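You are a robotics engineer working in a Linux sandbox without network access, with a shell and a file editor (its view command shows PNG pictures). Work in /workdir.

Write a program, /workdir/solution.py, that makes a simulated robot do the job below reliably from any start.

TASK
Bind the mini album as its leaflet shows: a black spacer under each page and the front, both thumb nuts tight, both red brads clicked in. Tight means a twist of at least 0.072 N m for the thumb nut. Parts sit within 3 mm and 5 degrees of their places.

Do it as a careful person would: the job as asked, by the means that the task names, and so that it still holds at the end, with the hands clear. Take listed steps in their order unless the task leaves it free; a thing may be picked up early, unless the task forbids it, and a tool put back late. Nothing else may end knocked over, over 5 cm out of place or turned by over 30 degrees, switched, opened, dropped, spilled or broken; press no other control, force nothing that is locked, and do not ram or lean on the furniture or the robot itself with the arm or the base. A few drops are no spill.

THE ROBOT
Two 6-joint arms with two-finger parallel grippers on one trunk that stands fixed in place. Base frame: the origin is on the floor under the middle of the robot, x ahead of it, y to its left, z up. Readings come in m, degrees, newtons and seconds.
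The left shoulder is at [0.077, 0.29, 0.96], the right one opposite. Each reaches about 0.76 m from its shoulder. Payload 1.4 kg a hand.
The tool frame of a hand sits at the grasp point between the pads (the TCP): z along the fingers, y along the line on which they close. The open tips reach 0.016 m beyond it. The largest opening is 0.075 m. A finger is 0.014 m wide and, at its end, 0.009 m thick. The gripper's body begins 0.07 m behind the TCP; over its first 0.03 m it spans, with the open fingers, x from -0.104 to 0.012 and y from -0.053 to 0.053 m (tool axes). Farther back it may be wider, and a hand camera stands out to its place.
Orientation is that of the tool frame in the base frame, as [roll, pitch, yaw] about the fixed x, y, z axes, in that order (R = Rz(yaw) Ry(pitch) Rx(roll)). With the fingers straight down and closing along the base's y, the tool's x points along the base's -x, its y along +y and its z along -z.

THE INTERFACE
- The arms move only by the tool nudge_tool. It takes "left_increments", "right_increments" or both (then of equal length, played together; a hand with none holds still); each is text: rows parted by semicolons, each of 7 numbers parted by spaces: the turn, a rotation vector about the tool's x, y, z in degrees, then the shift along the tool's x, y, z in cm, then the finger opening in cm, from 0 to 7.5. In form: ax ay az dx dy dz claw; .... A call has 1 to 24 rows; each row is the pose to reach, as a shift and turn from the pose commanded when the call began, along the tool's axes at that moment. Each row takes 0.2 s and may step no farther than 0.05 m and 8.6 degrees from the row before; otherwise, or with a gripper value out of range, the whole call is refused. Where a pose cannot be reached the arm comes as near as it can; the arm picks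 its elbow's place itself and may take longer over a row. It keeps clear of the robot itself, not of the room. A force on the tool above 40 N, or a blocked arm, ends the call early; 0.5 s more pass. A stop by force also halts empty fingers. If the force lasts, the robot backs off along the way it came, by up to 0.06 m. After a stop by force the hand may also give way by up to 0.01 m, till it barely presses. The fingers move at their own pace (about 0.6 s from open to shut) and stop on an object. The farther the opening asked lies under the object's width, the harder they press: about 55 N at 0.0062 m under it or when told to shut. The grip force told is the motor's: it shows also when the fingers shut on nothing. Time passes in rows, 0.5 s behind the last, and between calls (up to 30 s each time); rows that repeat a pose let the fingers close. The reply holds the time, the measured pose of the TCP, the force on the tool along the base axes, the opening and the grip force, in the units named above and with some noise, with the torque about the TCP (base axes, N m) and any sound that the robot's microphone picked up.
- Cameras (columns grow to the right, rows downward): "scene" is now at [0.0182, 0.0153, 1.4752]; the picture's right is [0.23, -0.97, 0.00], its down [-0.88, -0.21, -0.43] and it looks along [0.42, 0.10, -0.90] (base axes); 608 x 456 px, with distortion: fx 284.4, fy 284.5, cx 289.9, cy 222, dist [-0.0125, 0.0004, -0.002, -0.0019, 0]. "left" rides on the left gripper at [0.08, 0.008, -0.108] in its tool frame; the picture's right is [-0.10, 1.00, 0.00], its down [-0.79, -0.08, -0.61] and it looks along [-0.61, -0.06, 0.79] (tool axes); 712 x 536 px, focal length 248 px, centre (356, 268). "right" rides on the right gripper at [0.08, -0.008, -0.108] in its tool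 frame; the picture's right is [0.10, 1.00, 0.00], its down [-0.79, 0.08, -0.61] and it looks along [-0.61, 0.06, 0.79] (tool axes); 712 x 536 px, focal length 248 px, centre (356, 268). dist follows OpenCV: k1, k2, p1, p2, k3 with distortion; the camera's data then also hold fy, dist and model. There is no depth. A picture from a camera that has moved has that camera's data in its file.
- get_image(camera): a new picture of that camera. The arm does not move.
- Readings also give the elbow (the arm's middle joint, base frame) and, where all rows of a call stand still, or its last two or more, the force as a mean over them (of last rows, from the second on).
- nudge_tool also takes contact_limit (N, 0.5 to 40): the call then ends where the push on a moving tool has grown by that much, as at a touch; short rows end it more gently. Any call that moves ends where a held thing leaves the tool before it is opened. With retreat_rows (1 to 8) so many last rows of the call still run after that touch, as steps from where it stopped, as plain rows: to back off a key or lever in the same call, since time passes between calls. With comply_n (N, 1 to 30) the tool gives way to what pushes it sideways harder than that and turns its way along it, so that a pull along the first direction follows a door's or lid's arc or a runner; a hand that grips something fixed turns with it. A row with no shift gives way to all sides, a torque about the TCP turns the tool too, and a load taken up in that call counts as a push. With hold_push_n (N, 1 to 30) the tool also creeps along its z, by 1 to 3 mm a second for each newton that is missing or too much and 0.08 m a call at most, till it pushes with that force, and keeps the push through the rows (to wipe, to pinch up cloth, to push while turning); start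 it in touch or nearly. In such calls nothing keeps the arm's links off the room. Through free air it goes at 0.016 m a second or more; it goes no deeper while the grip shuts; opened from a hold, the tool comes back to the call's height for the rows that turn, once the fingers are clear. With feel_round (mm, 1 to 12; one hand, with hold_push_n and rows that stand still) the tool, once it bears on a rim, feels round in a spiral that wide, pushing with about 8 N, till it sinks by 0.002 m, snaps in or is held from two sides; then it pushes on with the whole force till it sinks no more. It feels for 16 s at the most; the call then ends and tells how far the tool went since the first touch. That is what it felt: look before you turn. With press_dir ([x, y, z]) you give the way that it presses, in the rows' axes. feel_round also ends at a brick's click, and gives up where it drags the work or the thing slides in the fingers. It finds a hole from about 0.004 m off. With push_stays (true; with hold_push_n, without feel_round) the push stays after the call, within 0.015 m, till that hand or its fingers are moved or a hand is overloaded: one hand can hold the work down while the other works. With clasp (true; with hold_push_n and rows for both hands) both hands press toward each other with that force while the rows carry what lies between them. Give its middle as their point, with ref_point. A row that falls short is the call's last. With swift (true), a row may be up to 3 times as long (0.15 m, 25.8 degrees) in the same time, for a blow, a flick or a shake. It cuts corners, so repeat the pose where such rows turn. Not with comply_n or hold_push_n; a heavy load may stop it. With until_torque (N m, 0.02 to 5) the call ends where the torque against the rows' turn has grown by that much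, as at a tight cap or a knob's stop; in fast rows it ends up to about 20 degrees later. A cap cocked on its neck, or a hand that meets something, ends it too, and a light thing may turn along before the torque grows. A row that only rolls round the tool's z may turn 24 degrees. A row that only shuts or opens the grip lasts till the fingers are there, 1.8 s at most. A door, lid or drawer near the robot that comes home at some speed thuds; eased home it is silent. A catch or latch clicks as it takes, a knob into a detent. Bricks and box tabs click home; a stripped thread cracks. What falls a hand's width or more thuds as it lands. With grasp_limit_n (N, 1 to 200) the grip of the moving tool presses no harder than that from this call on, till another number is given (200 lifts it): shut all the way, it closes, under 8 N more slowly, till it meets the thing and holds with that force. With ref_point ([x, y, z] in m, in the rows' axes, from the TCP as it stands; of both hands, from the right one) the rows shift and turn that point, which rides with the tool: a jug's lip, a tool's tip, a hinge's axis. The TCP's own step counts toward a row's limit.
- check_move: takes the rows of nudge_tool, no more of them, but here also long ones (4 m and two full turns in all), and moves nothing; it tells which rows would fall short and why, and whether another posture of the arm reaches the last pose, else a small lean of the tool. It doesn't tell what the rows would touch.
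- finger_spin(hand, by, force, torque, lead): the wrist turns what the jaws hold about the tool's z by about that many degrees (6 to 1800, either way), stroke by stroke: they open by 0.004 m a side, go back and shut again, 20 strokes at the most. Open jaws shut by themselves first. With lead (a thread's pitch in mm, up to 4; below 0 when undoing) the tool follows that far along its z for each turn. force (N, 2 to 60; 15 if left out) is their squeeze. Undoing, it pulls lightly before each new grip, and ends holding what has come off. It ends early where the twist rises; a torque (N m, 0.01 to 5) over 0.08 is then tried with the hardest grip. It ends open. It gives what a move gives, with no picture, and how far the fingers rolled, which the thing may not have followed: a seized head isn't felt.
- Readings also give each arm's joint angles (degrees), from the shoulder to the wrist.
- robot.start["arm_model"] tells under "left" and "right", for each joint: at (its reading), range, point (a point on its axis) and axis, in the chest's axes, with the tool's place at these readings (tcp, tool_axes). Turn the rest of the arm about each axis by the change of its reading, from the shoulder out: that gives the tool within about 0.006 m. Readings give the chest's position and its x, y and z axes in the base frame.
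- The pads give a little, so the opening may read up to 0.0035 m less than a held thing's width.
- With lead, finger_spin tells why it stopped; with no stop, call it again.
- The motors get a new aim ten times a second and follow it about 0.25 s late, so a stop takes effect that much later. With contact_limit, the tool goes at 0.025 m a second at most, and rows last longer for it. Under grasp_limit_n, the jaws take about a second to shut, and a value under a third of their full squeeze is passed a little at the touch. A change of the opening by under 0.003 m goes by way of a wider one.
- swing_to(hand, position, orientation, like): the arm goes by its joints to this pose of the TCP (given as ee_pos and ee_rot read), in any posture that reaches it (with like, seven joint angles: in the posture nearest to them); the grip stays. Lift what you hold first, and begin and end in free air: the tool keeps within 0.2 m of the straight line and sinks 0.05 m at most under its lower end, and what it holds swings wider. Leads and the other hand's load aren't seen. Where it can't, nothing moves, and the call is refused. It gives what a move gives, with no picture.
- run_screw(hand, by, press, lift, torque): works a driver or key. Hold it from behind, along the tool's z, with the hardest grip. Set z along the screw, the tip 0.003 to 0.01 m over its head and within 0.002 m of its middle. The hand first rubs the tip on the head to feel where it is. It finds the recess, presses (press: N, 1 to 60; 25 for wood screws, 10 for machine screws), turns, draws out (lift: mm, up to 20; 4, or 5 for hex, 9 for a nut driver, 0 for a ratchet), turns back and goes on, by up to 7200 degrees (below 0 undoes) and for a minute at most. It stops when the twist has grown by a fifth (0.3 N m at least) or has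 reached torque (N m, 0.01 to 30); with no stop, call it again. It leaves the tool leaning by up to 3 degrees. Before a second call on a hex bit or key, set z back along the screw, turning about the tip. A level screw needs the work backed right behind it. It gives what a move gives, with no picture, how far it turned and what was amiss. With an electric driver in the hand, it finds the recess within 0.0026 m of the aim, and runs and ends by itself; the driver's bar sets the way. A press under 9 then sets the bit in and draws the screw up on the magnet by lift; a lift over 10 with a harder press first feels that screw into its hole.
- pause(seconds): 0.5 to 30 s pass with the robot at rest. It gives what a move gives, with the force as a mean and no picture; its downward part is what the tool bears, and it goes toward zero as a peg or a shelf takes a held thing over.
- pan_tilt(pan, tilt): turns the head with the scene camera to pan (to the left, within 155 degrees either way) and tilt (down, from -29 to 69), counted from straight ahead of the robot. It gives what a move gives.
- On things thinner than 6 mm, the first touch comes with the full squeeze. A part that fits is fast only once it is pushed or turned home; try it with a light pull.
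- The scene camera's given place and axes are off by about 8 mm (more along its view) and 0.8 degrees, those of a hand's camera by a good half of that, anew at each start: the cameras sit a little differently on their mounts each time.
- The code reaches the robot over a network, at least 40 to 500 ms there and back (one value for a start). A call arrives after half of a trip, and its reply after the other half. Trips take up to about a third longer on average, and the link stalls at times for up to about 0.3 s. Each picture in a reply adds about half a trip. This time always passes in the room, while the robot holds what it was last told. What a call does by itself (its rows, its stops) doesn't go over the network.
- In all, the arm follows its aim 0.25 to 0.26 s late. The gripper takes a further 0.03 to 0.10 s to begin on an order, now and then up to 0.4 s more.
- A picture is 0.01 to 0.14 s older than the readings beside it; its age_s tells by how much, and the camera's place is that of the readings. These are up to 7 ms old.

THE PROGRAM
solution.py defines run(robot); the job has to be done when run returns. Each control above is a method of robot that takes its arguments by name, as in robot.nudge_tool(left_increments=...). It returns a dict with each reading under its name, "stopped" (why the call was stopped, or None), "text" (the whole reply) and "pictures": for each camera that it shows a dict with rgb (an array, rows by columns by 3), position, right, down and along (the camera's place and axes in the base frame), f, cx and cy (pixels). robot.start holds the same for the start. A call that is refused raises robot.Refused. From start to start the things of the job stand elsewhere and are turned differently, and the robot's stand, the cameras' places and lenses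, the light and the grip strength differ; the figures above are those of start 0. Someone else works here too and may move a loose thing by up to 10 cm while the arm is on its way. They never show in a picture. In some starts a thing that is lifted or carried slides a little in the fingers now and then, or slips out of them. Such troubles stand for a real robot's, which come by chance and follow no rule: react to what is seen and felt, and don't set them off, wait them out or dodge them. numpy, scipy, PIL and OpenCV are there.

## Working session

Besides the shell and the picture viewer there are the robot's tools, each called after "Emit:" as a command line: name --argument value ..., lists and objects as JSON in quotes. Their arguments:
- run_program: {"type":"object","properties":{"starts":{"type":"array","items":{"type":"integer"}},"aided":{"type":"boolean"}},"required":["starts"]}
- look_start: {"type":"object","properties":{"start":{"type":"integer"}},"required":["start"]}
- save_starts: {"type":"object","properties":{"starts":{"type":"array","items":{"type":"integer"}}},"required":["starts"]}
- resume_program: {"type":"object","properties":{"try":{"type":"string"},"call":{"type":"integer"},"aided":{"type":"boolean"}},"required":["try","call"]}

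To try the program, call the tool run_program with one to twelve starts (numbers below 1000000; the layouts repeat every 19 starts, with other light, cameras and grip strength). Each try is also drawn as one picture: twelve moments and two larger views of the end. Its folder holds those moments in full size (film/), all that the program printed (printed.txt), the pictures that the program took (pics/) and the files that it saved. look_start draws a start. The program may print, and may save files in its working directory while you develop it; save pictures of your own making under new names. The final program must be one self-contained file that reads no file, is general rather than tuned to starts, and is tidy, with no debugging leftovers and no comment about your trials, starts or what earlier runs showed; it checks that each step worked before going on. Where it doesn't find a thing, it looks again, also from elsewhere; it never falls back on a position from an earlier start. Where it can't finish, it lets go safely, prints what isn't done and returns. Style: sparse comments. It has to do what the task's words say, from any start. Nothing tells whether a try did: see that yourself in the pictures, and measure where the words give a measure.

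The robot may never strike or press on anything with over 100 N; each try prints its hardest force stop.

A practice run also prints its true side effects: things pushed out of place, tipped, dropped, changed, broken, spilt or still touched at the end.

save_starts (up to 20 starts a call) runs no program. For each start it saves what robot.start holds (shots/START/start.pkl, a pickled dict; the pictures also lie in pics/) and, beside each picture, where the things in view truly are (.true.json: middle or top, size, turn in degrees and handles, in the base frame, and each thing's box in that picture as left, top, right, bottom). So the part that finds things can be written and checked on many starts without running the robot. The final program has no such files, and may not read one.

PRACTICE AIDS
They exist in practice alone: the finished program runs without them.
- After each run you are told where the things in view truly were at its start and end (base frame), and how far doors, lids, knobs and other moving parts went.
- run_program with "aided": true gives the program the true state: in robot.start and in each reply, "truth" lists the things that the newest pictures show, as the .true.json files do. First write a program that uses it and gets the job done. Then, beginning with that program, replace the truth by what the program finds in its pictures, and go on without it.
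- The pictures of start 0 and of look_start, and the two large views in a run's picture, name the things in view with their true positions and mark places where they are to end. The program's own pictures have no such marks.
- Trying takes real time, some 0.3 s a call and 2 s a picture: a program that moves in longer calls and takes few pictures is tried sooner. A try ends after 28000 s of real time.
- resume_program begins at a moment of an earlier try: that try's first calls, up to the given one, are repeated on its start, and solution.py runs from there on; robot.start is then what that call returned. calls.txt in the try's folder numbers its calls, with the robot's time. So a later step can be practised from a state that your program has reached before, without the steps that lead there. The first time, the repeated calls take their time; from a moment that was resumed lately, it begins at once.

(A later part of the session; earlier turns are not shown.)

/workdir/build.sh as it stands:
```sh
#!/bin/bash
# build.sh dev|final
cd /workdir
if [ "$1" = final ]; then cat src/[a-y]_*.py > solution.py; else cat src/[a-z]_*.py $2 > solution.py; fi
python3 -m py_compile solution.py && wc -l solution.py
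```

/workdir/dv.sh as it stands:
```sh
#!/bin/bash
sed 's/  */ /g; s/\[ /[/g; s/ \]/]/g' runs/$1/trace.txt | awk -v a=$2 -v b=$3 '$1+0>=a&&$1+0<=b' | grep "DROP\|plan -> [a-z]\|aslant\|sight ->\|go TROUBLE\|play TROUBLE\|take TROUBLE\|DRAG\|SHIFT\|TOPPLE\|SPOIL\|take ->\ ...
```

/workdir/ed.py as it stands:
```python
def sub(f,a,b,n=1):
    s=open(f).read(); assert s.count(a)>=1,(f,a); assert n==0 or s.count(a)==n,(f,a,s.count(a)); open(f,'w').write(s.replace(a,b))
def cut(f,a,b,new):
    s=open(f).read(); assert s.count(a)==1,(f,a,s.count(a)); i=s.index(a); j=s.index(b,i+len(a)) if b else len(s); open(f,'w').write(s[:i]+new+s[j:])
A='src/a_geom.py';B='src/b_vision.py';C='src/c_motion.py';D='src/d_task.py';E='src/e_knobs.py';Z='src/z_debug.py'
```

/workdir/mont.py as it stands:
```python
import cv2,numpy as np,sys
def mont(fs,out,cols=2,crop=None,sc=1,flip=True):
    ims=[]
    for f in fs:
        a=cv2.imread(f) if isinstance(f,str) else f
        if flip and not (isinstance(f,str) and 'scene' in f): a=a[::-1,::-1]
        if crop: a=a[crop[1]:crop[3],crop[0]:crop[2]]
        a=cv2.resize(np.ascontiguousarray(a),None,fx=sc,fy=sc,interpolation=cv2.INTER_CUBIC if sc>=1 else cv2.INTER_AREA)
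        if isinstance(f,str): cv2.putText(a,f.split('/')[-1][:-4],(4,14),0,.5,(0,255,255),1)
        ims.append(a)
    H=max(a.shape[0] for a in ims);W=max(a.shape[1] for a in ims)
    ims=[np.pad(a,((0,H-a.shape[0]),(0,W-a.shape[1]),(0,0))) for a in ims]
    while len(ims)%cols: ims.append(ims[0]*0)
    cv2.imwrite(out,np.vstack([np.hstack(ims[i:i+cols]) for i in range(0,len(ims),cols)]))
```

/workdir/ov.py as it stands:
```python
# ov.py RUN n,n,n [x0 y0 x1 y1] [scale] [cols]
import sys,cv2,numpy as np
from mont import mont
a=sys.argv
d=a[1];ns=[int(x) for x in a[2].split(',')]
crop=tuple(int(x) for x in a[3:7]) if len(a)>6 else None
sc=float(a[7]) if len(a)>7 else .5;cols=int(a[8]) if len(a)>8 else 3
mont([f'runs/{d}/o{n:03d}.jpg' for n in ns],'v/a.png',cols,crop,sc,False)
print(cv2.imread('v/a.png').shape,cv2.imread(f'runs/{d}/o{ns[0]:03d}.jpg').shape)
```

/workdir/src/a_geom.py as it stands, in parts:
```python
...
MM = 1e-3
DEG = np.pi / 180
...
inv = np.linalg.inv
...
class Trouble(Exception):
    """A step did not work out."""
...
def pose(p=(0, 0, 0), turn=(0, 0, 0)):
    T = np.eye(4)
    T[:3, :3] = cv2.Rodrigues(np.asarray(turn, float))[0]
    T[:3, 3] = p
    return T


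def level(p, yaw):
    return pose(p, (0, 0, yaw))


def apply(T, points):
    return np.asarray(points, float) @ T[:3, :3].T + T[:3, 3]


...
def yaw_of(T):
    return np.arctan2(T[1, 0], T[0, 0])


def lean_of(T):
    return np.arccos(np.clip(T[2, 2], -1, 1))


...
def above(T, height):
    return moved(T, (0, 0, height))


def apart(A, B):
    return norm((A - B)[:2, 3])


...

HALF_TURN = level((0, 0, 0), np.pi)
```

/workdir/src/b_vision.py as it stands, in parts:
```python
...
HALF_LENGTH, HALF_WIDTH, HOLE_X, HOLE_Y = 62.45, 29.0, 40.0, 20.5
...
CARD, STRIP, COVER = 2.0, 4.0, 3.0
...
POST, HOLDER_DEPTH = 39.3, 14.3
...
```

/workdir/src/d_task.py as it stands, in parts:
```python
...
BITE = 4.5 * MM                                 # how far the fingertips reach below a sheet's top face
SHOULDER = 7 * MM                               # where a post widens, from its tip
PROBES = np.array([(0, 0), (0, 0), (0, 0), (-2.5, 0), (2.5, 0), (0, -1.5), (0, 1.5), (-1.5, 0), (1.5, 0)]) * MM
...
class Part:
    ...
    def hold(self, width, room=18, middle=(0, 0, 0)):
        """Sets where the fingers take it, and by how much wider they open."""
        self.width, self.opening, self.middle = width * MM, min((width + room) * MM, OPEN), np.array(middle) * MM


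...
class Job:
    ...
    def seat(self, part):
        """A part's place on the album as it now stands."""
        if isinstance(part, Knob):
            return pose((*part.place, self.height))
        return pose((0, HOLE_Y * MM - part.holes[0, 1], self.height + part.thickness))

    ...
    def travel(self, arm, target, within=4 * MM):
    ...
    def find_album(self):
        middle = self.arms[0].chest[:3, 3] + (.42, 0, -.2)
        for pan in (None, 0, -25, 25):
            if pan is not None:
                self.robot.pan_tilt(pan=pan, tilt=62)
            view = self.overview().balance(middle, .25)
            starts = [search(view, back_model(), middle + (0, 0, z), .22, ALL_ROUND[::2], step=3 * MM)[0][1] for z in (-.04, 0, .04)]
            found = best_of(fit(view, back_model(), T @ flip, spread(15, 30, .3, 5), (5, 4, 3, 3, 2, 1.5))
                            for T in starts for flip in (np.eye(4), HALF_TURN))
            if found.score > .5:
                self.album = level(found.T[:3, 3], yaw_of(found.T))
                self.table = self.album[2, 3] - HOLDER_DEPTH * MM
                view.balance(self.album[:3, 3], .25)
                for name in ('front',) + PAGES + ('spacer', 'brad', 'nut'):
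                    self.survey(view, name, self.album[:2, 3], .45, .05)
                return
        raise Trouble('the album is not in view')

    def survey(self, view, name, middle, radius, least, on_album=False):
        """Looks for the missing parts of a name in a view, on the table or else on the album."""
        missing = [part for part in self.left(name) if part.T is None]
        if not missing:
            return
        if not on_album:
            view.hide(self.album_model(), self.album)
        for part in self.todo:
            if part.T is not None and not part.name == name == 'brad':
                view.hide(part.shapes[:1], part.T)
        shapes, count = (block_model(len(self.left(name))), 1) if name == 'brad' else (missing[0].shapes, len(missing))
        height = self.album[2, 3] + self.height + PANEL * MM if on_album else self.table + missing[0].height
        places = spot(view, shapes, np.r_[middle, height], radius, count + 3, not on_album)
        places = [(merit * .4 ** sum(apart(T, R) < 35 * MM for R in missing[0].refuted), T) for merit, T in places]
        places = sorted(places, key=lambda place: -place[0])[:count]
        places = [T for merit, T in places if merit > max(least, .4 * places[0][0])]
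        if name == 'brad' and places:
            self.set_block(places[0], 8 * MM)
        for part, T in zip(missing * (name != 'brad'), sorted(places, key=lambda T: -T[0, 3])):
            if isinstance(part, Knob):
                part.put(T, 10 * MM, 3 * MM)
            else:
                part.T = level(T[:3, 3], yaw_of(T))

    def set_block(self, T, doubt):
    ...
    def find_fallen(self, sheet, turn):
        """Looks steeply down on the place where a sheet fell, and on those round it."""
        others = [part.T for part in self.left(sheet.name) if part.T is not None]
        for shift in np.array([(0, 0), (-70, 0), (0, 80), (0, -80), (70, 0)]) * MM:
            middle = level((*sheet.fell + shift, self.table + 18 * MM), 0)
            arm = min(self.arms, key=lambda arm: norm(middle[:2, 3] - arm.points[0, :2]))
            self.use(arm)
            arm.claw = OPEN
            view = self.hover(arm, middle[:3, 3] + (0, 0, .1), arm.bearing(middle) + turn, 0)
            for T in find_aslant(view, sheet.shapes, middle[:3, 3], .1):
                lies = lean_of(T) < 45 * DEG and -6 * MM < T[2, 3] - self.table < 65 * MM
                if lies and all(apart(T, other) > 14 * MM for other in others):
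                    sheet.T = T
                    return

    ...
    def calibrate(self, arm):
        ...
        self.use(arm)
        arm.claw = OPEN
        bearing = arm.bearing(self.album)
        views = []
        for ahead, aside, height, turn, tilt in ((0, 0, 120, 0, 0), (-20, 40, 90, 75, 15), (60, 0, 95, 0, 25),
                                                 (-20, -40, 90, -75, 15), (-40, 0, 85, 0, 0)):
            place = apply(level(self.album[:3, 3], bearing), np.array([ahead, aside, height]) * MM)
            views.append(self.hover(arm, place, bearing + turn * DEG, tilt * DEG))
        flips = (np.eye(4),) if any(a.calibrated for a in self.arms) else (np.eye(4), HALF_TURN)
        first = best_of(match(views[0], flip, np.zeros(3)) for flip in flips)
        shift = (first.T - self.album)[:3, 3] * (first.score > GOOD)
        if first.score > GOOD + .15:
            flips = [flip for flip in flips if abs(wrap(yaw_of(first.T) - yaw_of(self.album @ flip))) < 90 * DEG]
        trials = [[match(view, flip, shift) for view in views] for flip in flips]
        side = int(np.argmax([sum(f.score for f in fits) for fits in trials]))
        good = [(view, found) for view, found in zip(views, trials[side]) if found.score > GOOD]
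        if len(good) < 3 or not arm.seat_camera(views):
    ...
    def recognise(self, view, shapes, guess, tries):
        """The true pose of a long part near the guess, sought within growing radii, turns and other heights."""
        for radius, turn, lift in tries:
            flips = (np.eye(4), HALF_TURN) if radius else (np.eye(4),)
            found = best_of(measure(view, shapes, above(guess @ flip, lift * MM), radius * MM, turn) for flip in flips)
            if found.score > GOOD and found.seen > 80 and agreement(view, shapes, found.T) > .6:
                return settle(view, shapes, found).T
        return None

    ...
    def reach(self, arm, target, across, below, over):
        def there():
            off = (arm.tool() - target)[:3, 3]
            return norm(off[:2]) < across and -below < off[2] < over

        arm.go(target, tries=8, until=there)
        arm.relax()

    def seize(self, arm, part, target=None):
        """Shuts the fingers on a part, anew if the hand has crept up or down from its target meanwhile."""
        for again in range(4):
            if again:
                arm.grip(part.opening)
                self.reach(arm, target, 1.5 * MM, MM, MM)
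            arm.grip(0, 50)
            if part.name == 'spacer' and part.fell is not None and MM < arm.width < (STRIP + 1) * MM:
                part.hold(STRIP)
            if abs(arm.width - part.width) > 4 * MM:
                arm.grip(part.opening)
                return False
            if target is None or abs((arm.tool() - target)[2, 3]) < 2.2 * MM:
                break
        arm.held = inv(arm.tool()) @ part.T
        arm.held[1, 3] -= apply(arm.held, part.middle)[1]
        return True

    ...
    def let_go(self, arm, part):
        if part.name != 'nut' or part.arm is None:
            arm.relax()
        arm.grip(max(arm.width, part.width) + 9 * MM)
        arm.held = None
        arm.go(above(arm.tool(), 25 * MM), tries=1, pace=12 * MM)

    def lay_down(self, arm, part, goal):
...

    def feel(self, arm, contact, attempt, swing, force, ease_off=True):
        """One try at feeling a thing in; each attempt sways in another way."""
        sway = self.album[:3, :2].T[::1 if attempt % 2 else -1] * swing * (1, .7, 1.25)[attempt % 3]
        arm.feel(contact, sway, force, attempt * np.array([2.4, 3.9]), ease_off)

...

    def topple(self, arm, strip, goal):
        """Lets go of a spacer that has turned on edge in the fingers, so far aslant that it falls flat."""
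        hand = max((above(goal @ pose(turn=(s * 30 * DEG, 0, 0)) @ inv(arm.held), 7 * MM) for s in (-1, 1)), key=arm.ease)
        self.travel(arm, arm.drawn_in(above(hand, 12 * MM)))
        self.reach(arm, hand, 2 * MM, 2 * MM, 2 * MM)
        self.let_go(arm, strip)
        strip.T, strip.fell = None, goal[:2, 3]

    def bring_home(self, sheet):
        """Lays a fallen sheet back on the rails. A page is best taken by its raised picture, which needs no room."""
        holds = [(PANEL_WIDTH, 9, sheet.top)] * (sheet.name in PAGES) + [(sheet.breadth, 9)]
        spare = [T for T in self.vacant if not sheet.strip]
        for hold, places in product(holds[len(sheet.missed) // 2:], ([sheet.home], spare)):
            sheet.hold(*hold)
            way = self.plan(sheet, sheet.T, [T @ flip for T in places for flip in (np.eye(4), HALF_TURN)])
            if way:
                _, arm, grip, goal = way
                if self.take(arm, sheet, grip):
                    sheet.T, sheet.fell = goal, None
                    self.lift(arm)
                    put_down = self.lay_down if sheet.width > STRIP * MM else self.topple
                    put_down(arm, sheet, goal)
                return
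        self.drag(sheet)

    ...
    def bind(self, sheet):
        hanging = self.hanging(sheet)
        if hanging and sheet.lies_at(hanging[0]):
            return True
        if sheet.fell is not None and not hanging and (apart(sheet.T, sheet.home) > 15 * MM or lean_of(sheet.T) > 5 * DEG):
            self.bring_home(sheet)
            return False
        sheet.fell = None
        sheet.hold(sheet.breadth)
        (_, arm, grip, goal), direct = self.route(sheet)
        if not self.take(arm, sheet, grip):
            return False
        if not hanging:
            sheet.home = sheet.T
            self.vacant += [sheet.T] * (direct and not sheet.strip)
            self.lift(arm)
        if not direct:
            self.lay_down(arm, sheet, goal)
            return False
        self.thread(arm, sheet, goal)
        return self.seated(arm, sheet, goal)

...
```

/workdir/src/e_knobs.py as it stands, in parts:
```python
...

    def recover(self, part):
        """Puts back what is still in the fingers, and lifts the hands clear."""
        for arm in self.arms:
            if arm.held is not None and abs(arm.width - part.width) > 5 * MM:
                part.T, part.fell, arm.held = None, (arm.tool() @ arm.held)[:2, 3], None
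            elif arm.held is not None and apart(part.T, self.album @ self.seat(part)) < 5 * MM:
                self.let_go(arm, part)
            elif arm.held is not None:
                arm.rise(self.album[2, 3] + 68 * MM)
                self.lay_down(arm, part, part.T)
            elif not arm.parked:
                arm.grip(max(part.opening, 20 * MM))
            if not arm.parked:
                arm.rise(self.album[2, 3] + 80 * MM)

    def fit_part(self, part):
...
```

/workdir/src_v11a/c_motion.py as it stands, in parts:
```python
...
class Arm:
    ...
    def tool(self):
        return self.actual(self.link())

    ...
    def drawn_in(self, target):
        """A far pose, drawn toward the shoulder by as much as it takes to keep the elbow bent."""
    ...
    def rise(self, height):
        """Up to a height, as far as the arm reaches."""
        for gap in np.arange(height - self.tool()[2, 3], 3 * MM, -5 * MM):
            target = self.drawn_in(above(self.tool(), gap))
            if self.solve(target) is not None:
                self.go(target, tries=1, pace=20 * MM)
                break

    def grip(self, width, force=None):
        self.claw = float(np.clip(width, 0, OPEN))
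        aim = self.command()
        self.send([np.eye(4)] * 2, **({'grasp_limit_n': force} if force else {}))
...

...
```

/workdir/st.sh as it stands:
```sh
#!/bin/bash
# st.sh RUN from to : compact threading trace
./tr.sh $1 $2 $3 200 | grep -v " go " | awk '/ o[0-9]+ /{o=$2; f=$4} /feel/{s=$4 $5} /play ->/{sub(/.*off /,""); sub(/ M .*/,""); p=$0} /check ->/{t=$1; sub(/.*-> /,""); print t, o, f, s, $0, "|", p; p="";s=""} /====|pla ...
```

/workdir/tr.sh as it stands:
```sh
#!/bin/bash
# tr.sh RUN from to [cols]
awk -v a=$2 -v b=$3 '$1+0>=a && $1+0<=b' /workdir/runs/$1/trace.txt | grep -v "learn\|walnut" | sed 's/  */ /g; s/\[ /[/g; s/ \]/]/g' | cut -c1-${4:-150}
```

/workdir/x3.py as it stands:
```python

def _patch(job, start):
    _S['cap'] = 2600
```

View /workdir/v/a.png

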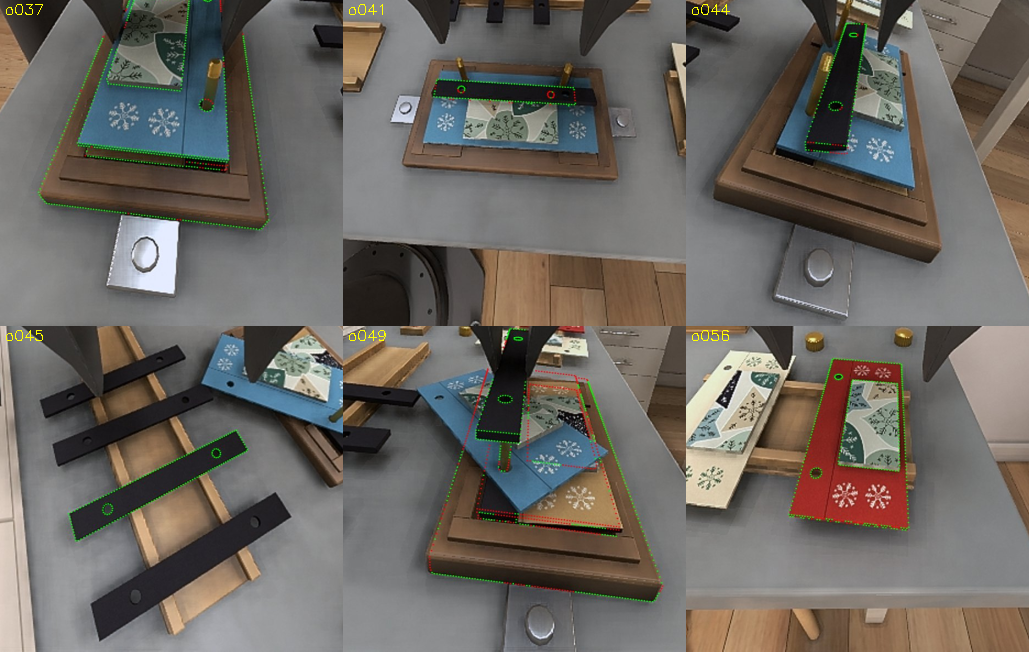

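```bash
cd /workdir; ./dv.sh 026_start106 249 440 | head -50; ./st.sh 026_start106 350 420 | cut -c1-150 | head -20
```

```text
 249 grip w 0.0 f 33.8
 249 DROP spacer 12
 259 aslant o039 [452. 108.2 764.3] yaw 41.0 lean 1.9 score 1.00 agree 1.00
 259 aslant o039 [480.6 74. 768.2] yaw -139.8 lean 7.0 score 0.99 agree 1.00
 259 aslant o039 [435.9 13.2 762.2] yaw -21.8 lean 18.5 score 0.95 agree 1.00
 259 aslant o039 [457. 55.1 772.2] yaw 43.0 lean 6.4 score 0.60 agree 1.00
 259 plan spacer w16 cost 14 left grip [-5. 0. 13.] tilt 20
 265 sight True [433.8 13.9 761.1] yaw -21.8 lean 22.1
 268 sight True [434.4 13.9 760.2] yaw -21.7 lean 23.2
 268 SPOIL -22.23187958851484
 274 grip w 0.1 f 34.7
 275 take False
 275 plan spacer w16 cost 26 left grip [-5. 0. 13.] tilt 20
 277 sight True [439.9 16.1 752.1] yaw -26.2 lean 5.9
 280 sight True [435.7 17.9 756.8] yaw -25.6 lean 7.0
 286 grip w 0.0 f 39.0
 287 take False
 287 drag DRAG
 287 plan spacer w0 cost 33 left grip [-4. 0. 13.] tilt 15
 288 sight True [440.6 26.8 750.2] yaw -28.7 lean 3.6
 292 sight True [440.4 28.3 749.9] yaw -28.6 lean 2.6
 304 aslant o046 [452.4 110.9 765.] yaw 42.0 lean 6.7 score 1.00 agree 1.00
 304 aslant o046 [448.7 31.6 750.1] yaw -30.4 lean 5.8 score 0.98 agree 1.00
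 304 aslant o046 [493.7 88.8 767.6] yaw 31.1 lean 7.2 score 0.97 agree 1.00
 304 aslant o046 [471.7 76.4 770.9] yaw 31.4 lean 3.0 score 0.62 agree 0.99
 304 plan spacer w16 cost 14 left grip [-5. 0. 13.] tilt 20
 310 sight True [448.9 31.7 749.] yaw -30.0 lean 1.8
 312 sight True [448.2 31.2 749.8] yaw -30.2 lean 1.1
 318 grip w 14.4 f 49.9
 318 take True
 344 plan spacer w16 cost 11 right grip [-5. 0. 13.] tilt 20
 351 sight True [531.2 35. 765.1] yaw 40.8 lean 1.1
 353 sight True [530.1 35.5 764.2] yaw 41.3 lean 0.0
 364 grip w 14.7 f 50.1
 364 take True
 377 aslant o054 [380. 10. 759.3] yaw 134.7 lean 6.3 score 0.79 agree 0.99
 377 aslant o054 [373.2 20.1 752.1] yaw 129.1 lean 21.5 score 0.73 agree 1.00
 377 aslant o054 [438.2 83.1 771.4] yaw -135.4 lean 7.6 score 0.58 agree 0.99
 377 drag DRAG
 385 aslant o055 [387.1 0.1 764.4] yaw -46.1 lean 2.8 score 0.75 agree 1.00
 385 aslant o055 [410.7 -23.3 763.1] yaw 131.4 lean 9.5 score 0.67 agree 0.98
 385 drag DRAG
 392 aslant o056 [386. -3.7 775.1] yaw 134.3 lean 5.2 score 0.81 agree 1.00
 392 plan spacer w16 cost 14 right grip [7. -0. 13.] tilt 25
 399 sight True [404.6 -20.3 751.3] yaw 132.4 lean 19.8
 399 take False
 399 drag DRAG
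 407 aslant o058 [386.2 -3.3 772.9] yaw -44.6 lean 5.0 score 0.78 agree 1.00
 407 aslant o058 [375. 19.6 748.7] yaw 129.3 lean 21.9 score 0.75 agree 1.00
 407 plan spacer w16 cost 15 right grip [-7. 0. 13.] tilt 25
 371 check TROUBLE the spacer is not in the fingers
 371 bind TROUBLE the spacer is not in the fingers
 377 ==== aslant o054 [380. 10. 759.3] yaw 134.7 lean 6.3 score 0.79 agree 0.99
 377 ==== aslant o054 [373.2 20.1 752.1] yaw 129.1 lean 21.5 score 0.73 agree 1.00
 377 ==== aslant o054 [438.2 83.1 771.4] yaw -135.4 lean 7.6 score 0.58 agree 0.99
 377 bind ==== spacer call 221
 377 bring_home ==== HOME
 377 plan -> None
 377 plan -> None
 377 drag ==== DRAG
 377 plan -> None
 377 drag TROUBLE the spacer lies out of reach
 377 bring_home TROUBLE the spacer lies out of reach
 377 bind TROUBLE the spacer lies out of reach
 385 ==== aslant o055 [387.1 0.1 764.4] yaw -46.1 lean 2.8 score 0.75 agree 1.00
 385 ==== aslant o055 [410.7 -23.3 763.1] yaw 131.4 lean 9.5 score 0.67 agree 0.98
 385 bind ==== spacer call 224
 385 bring_home ==== HOME
 385 plan -> None
 385 plan -> None
```

```bash
cd /workdir; ./tr.sh 026_start106 364 372 140; python3 ov.py 026_start106 53,54,57 200 150 824 742 .55 3
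```

```text
 364 grip -> w 14.7 f 50.1
 364 take -> True
 366 go -> [526. 34. 790.] x1 off [-4.23 -1.84 -11.27] [-0.86 1.1 0.04] F [-10.7, -7.3, 2.1] w 14.7
 367 go -> [522. 32. 828.] x1 off [-1.73 -0.54 -1.4] [-0.25 0.47 0.05] F [-3.6, -2.6, -0.4] w 14.7
 371 go -> [383. -8. 831.] x1 off [1.11 -0.64 0.11] [0.12 -0.24 0.04] F [4.8, 4.9, -2.0] w 2.3
 371 TRUE back [0.7 -0.7 18.] y-45 t0
 371 check TROUBLE the spacer is not in the fingers
 371 bind TROUBLE the spacer is not in the fingers
 371 recover spacer[ WARN:0@0.009] global loadsave.cpp:275 findDecoder imread_('runs/026_start106/o053.jpg'): can't open/read file: check file path/integrity
Traceback (most recent call last):
  File "/workdir/ov.py", line 8, in <module>
    mont([f'runs/{d}/o{n:03d}.jpg' for n in ns],'v/a.png',cols,crop,sc,False)
    ~~~~^^^^^^^^^^^^^^^^^^^^^^^^^^^^^^^^^^^^^^^^^^^^^^^^^^^^^^^^^^^^^^^^^^^^^
  File "/workdir/mont.py", line 7, in mont
    if crop: a=a[crop[1]:crop[3],crop[0]:crop[2]]
               ~^^^^^^^^^^^^^^^^^^^^^^^^^^^^^^^^^
TypeError: 'NoneType' object is not subscriptable
```

View /workdir/v/a.png

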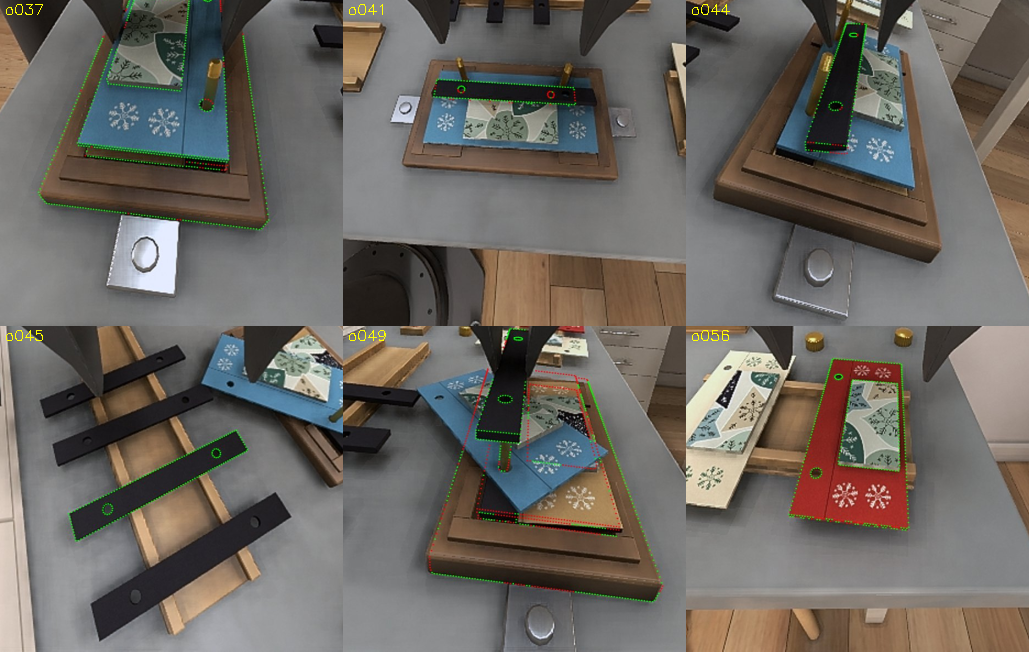

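```bash
cd /workdir; cat > p14.py <<'EOF'
from ed import *
sub(D,"""            if part.name == 'spacer' and part.fell is not None and MM < arm.width < (STRIP + 1) * MM:
                part.hold(STRIP)
""","""            if part.name == 'spacer' and EMPTY < arm.width < ON_EDGE:
                arm.held = inv(arm.tool()) @ part.T
                raise Trouble('the spacer has turned on edge')
""")
sub(D,"""SHOULDER = 7""","""EMPTY, ON_EDGE = 1 * MM, 5 * MM                 # openings below which the fingers hold nothing, or a sheet by its faces
SHOULDER = 7""")
cut(D,"    def topple(self","    def bring_home(",'')
sub(D,"""    def feel(self, arm, contact, attempt""",'''    def topple(self, arm, sheet):
        """Lets go of a sheet that has turned on edge in the fingers, over the rails and so far aslant that it falls flat."""
        poses = (sheet.home @ flip @ pose(turn=(lean * DEG, 0, 0)) for flip in FLIPS for lean in (-30, 30))
        hand = arm.drawn_in(max((above(T @ inv(arm.held), 7 * MM) for T in poses), key=arm.ease))
        self.travel(arm, arm.drawn_in(above(hand, 12 * MM)))
        self.reach(arm, hand, 2 * MM, 2 * MM, 2 * MM)
        self.let_go(arm, sheet)
        sheet.T, sheet.fell = None, sheet.home[:2, 3]

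    def feel(self, arm, contact, attempt''')
sub(D,"""                    put_down = self.lay_down if sheet.width > STRIP * MM else self.topple
                    put_down(arm, sheet, goal)
""","""                    self.lay_down(arm, sheet, goal)
""")
sub(D,"""                part.T = level(T[:3, 3], yaw_of(T))
""","""                part.T = part.home = level(T[:3, 3], yaw_of(T))
""")
sub(D,"""        arm.grip(max(arm.width, part.width) + 9 * MM)
""","""        arm.grip(arm.width + 10.4 * MM)
""")
sub(D,"""                lies = lean_of(T) < 45 * DEG and -6 * MM < T[2, 3] - self.table < 65 * MM
""","""                x, y, z = apply(inv(self.album), T[:3, 3]) / MM
                floor = self.height / MM - 1 if abs(x) < HALF_LENGTH and abs(y) < 38 else -HOLDER_DEPTH - 6
                lies = lean_of(T) < 45 * DEG and floor < z < POST + 12
""")
sub(E,"""            if arm.held is not None and abs(arm.width - part.width) > 5 * MM:
                part.T, part.fell, arm.held = None, (arm.tool() @ arm.held)[:2, 3], None
            elif arm.held is not None and apart(part.T, self.album @ self.seat(part)) < 5 * MM:
                self.let_go(arm, part)
            elif arm.held is not None:
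                arm.rise(self.album[2, 3] + 68 * MM)
                self.lay_down(arm, part, part.T)
            elif not arm.parked:
                arm.grip(max(part.opening, 20 * MM))
            if not arm.parked:
                arm.rise(self.album[2, 3] + 80 * MM)
""","""            if arm.parked:
                continue
            arm.grip(max(part.opening, 20 * MM) if arm.held is None else 0)
            if arm.held is not None:
                self.put_back(arm, part)
            arm.rise(self.album[2, 3] + 80 * MM)
""")
sub(E,"""    def recover(self, part):""","""    def put_back(self, arm, part):
        if arm.width < EMPTY:
            part.T, part.fell, arm.held = None, (arm.tool() @ arm.held)[:2, 3], None
        elif arm.width < ON_EDGE and isinstance(part, Sheet):
            self.topple(arm, part)
        elif apart(part.T, self.album @ self.seat(part)) < 5 * MM:
            self.let_go(arm, part)
        else:
            arm.rise(self.album[2, 3] + 68 * MM)
            self.lay_down(arm, part, part.T)

    def recover(self, part):""")
sub(A,"HALF_TURN = level((0, 0, 0), np.pi)\n","HALF_TURN = level((0, 0, 0), np.pi)\nFLIPS = (np.eye(4), HALF_TURN)\n")
for f in (B,D):
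    s=open(f).read().replace("(np.eye(4), HALF_TURN) if radius else (np.eye(4),)","FLIPS if radius else FLIPS[:1]").replace("(np.eye(4),) if any(a.calibrated for a in self.arms) else (np.eye(4), HALF_TURN)","FLIPS[:1] if any(a.calibrated for a in self.arms) else FLIPS").replace("(np.eye(4), HALF_TURN)","FLIPS"); open(f,'w').write(s)
EOF
python3 p14.py; grep -n "FLIPS\|let_go" src/[b-e]*.py | cut -c1-170; ./build.sh final; python3 lint.py; grep -h "grip -> " runs/023_start7[89]/trace.txt | awk '{print $5, ($7>5?"held":"open")}' | sort -n | awk '{k=int($1+.5)" "$2; c[k]++} END{for(k in c) print k, c[k]}' | sort -n | tr '\n' ';'
```

```text
src/b_vision.py:421:        starts = [T @ flip @ pose(turn=lean) for flip in FLIPS for lean in leans]
src/d_task.py:218:                            for T in starts for flip in FLIPS)
src/d_task.py:335:        flips = FLIPS[:1] if any(a.calibrated for a in self.arms) else FLIPS
src/d_task.py:364:            flips = FLIPS if radius else FLIPS[:1]
src/d_task.py:438:    def let_go(self, arm, part):
src/d_task.py:452:        self.let_go(arm, part)
src/d_task.py:456:        poses = (sheet.home @ flip @ pose(turn=(lean * DEG, 0, 0)) for flip in FLIPS for lean in (-30, 30))
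src/d_task.py:460:        self.let_go(arm, sheet)
src/d_task.py:542:            way = self.plan(sheet, sheet.T, [T @ flip for T in places for flip in FLIPS])
src/d_task.py:605:        self.let_go(arm, sheet)
src/d_task.py:633:            stops = [T @ flip for T in self.vacant if .05 < apart(T, sheet.T) < .15 for flip in FLIPS]
src/e_knobs.py:154:            self.let_go(arm, nut)
src/e_knobs.py:245:                self.let_go(arm, nut)
src/e_knobs.py:282:            self.let_go(arm, brad)
src/e_knobs.py:293:            self.let_go(arm, part)
src/e_knobs.py:358:                    self.let_go(arm, self.todo[0])
1924 solution.py
unused globals ['run']
unknown attrs {'seen', 'score'}
unused methods set() unused attrs set()
0 held 1;0 open 2;13 held 3;14 held 3;15 held 13;16 held 6;17 held 40;18 held 2;23 open 2;24 open 3;25 open 8;26 open 2;27 open 5;28 open 2;33 open 1;34 open 5;36 open 36;37 open 4;56 held 1;57 held 12;66 open 2;67 open 10;75 open 1;
```

```bash
cd /workdir; cp -r src src_v11b; ./build.sh dev x3.py
```

```text
2109 solution.py
```

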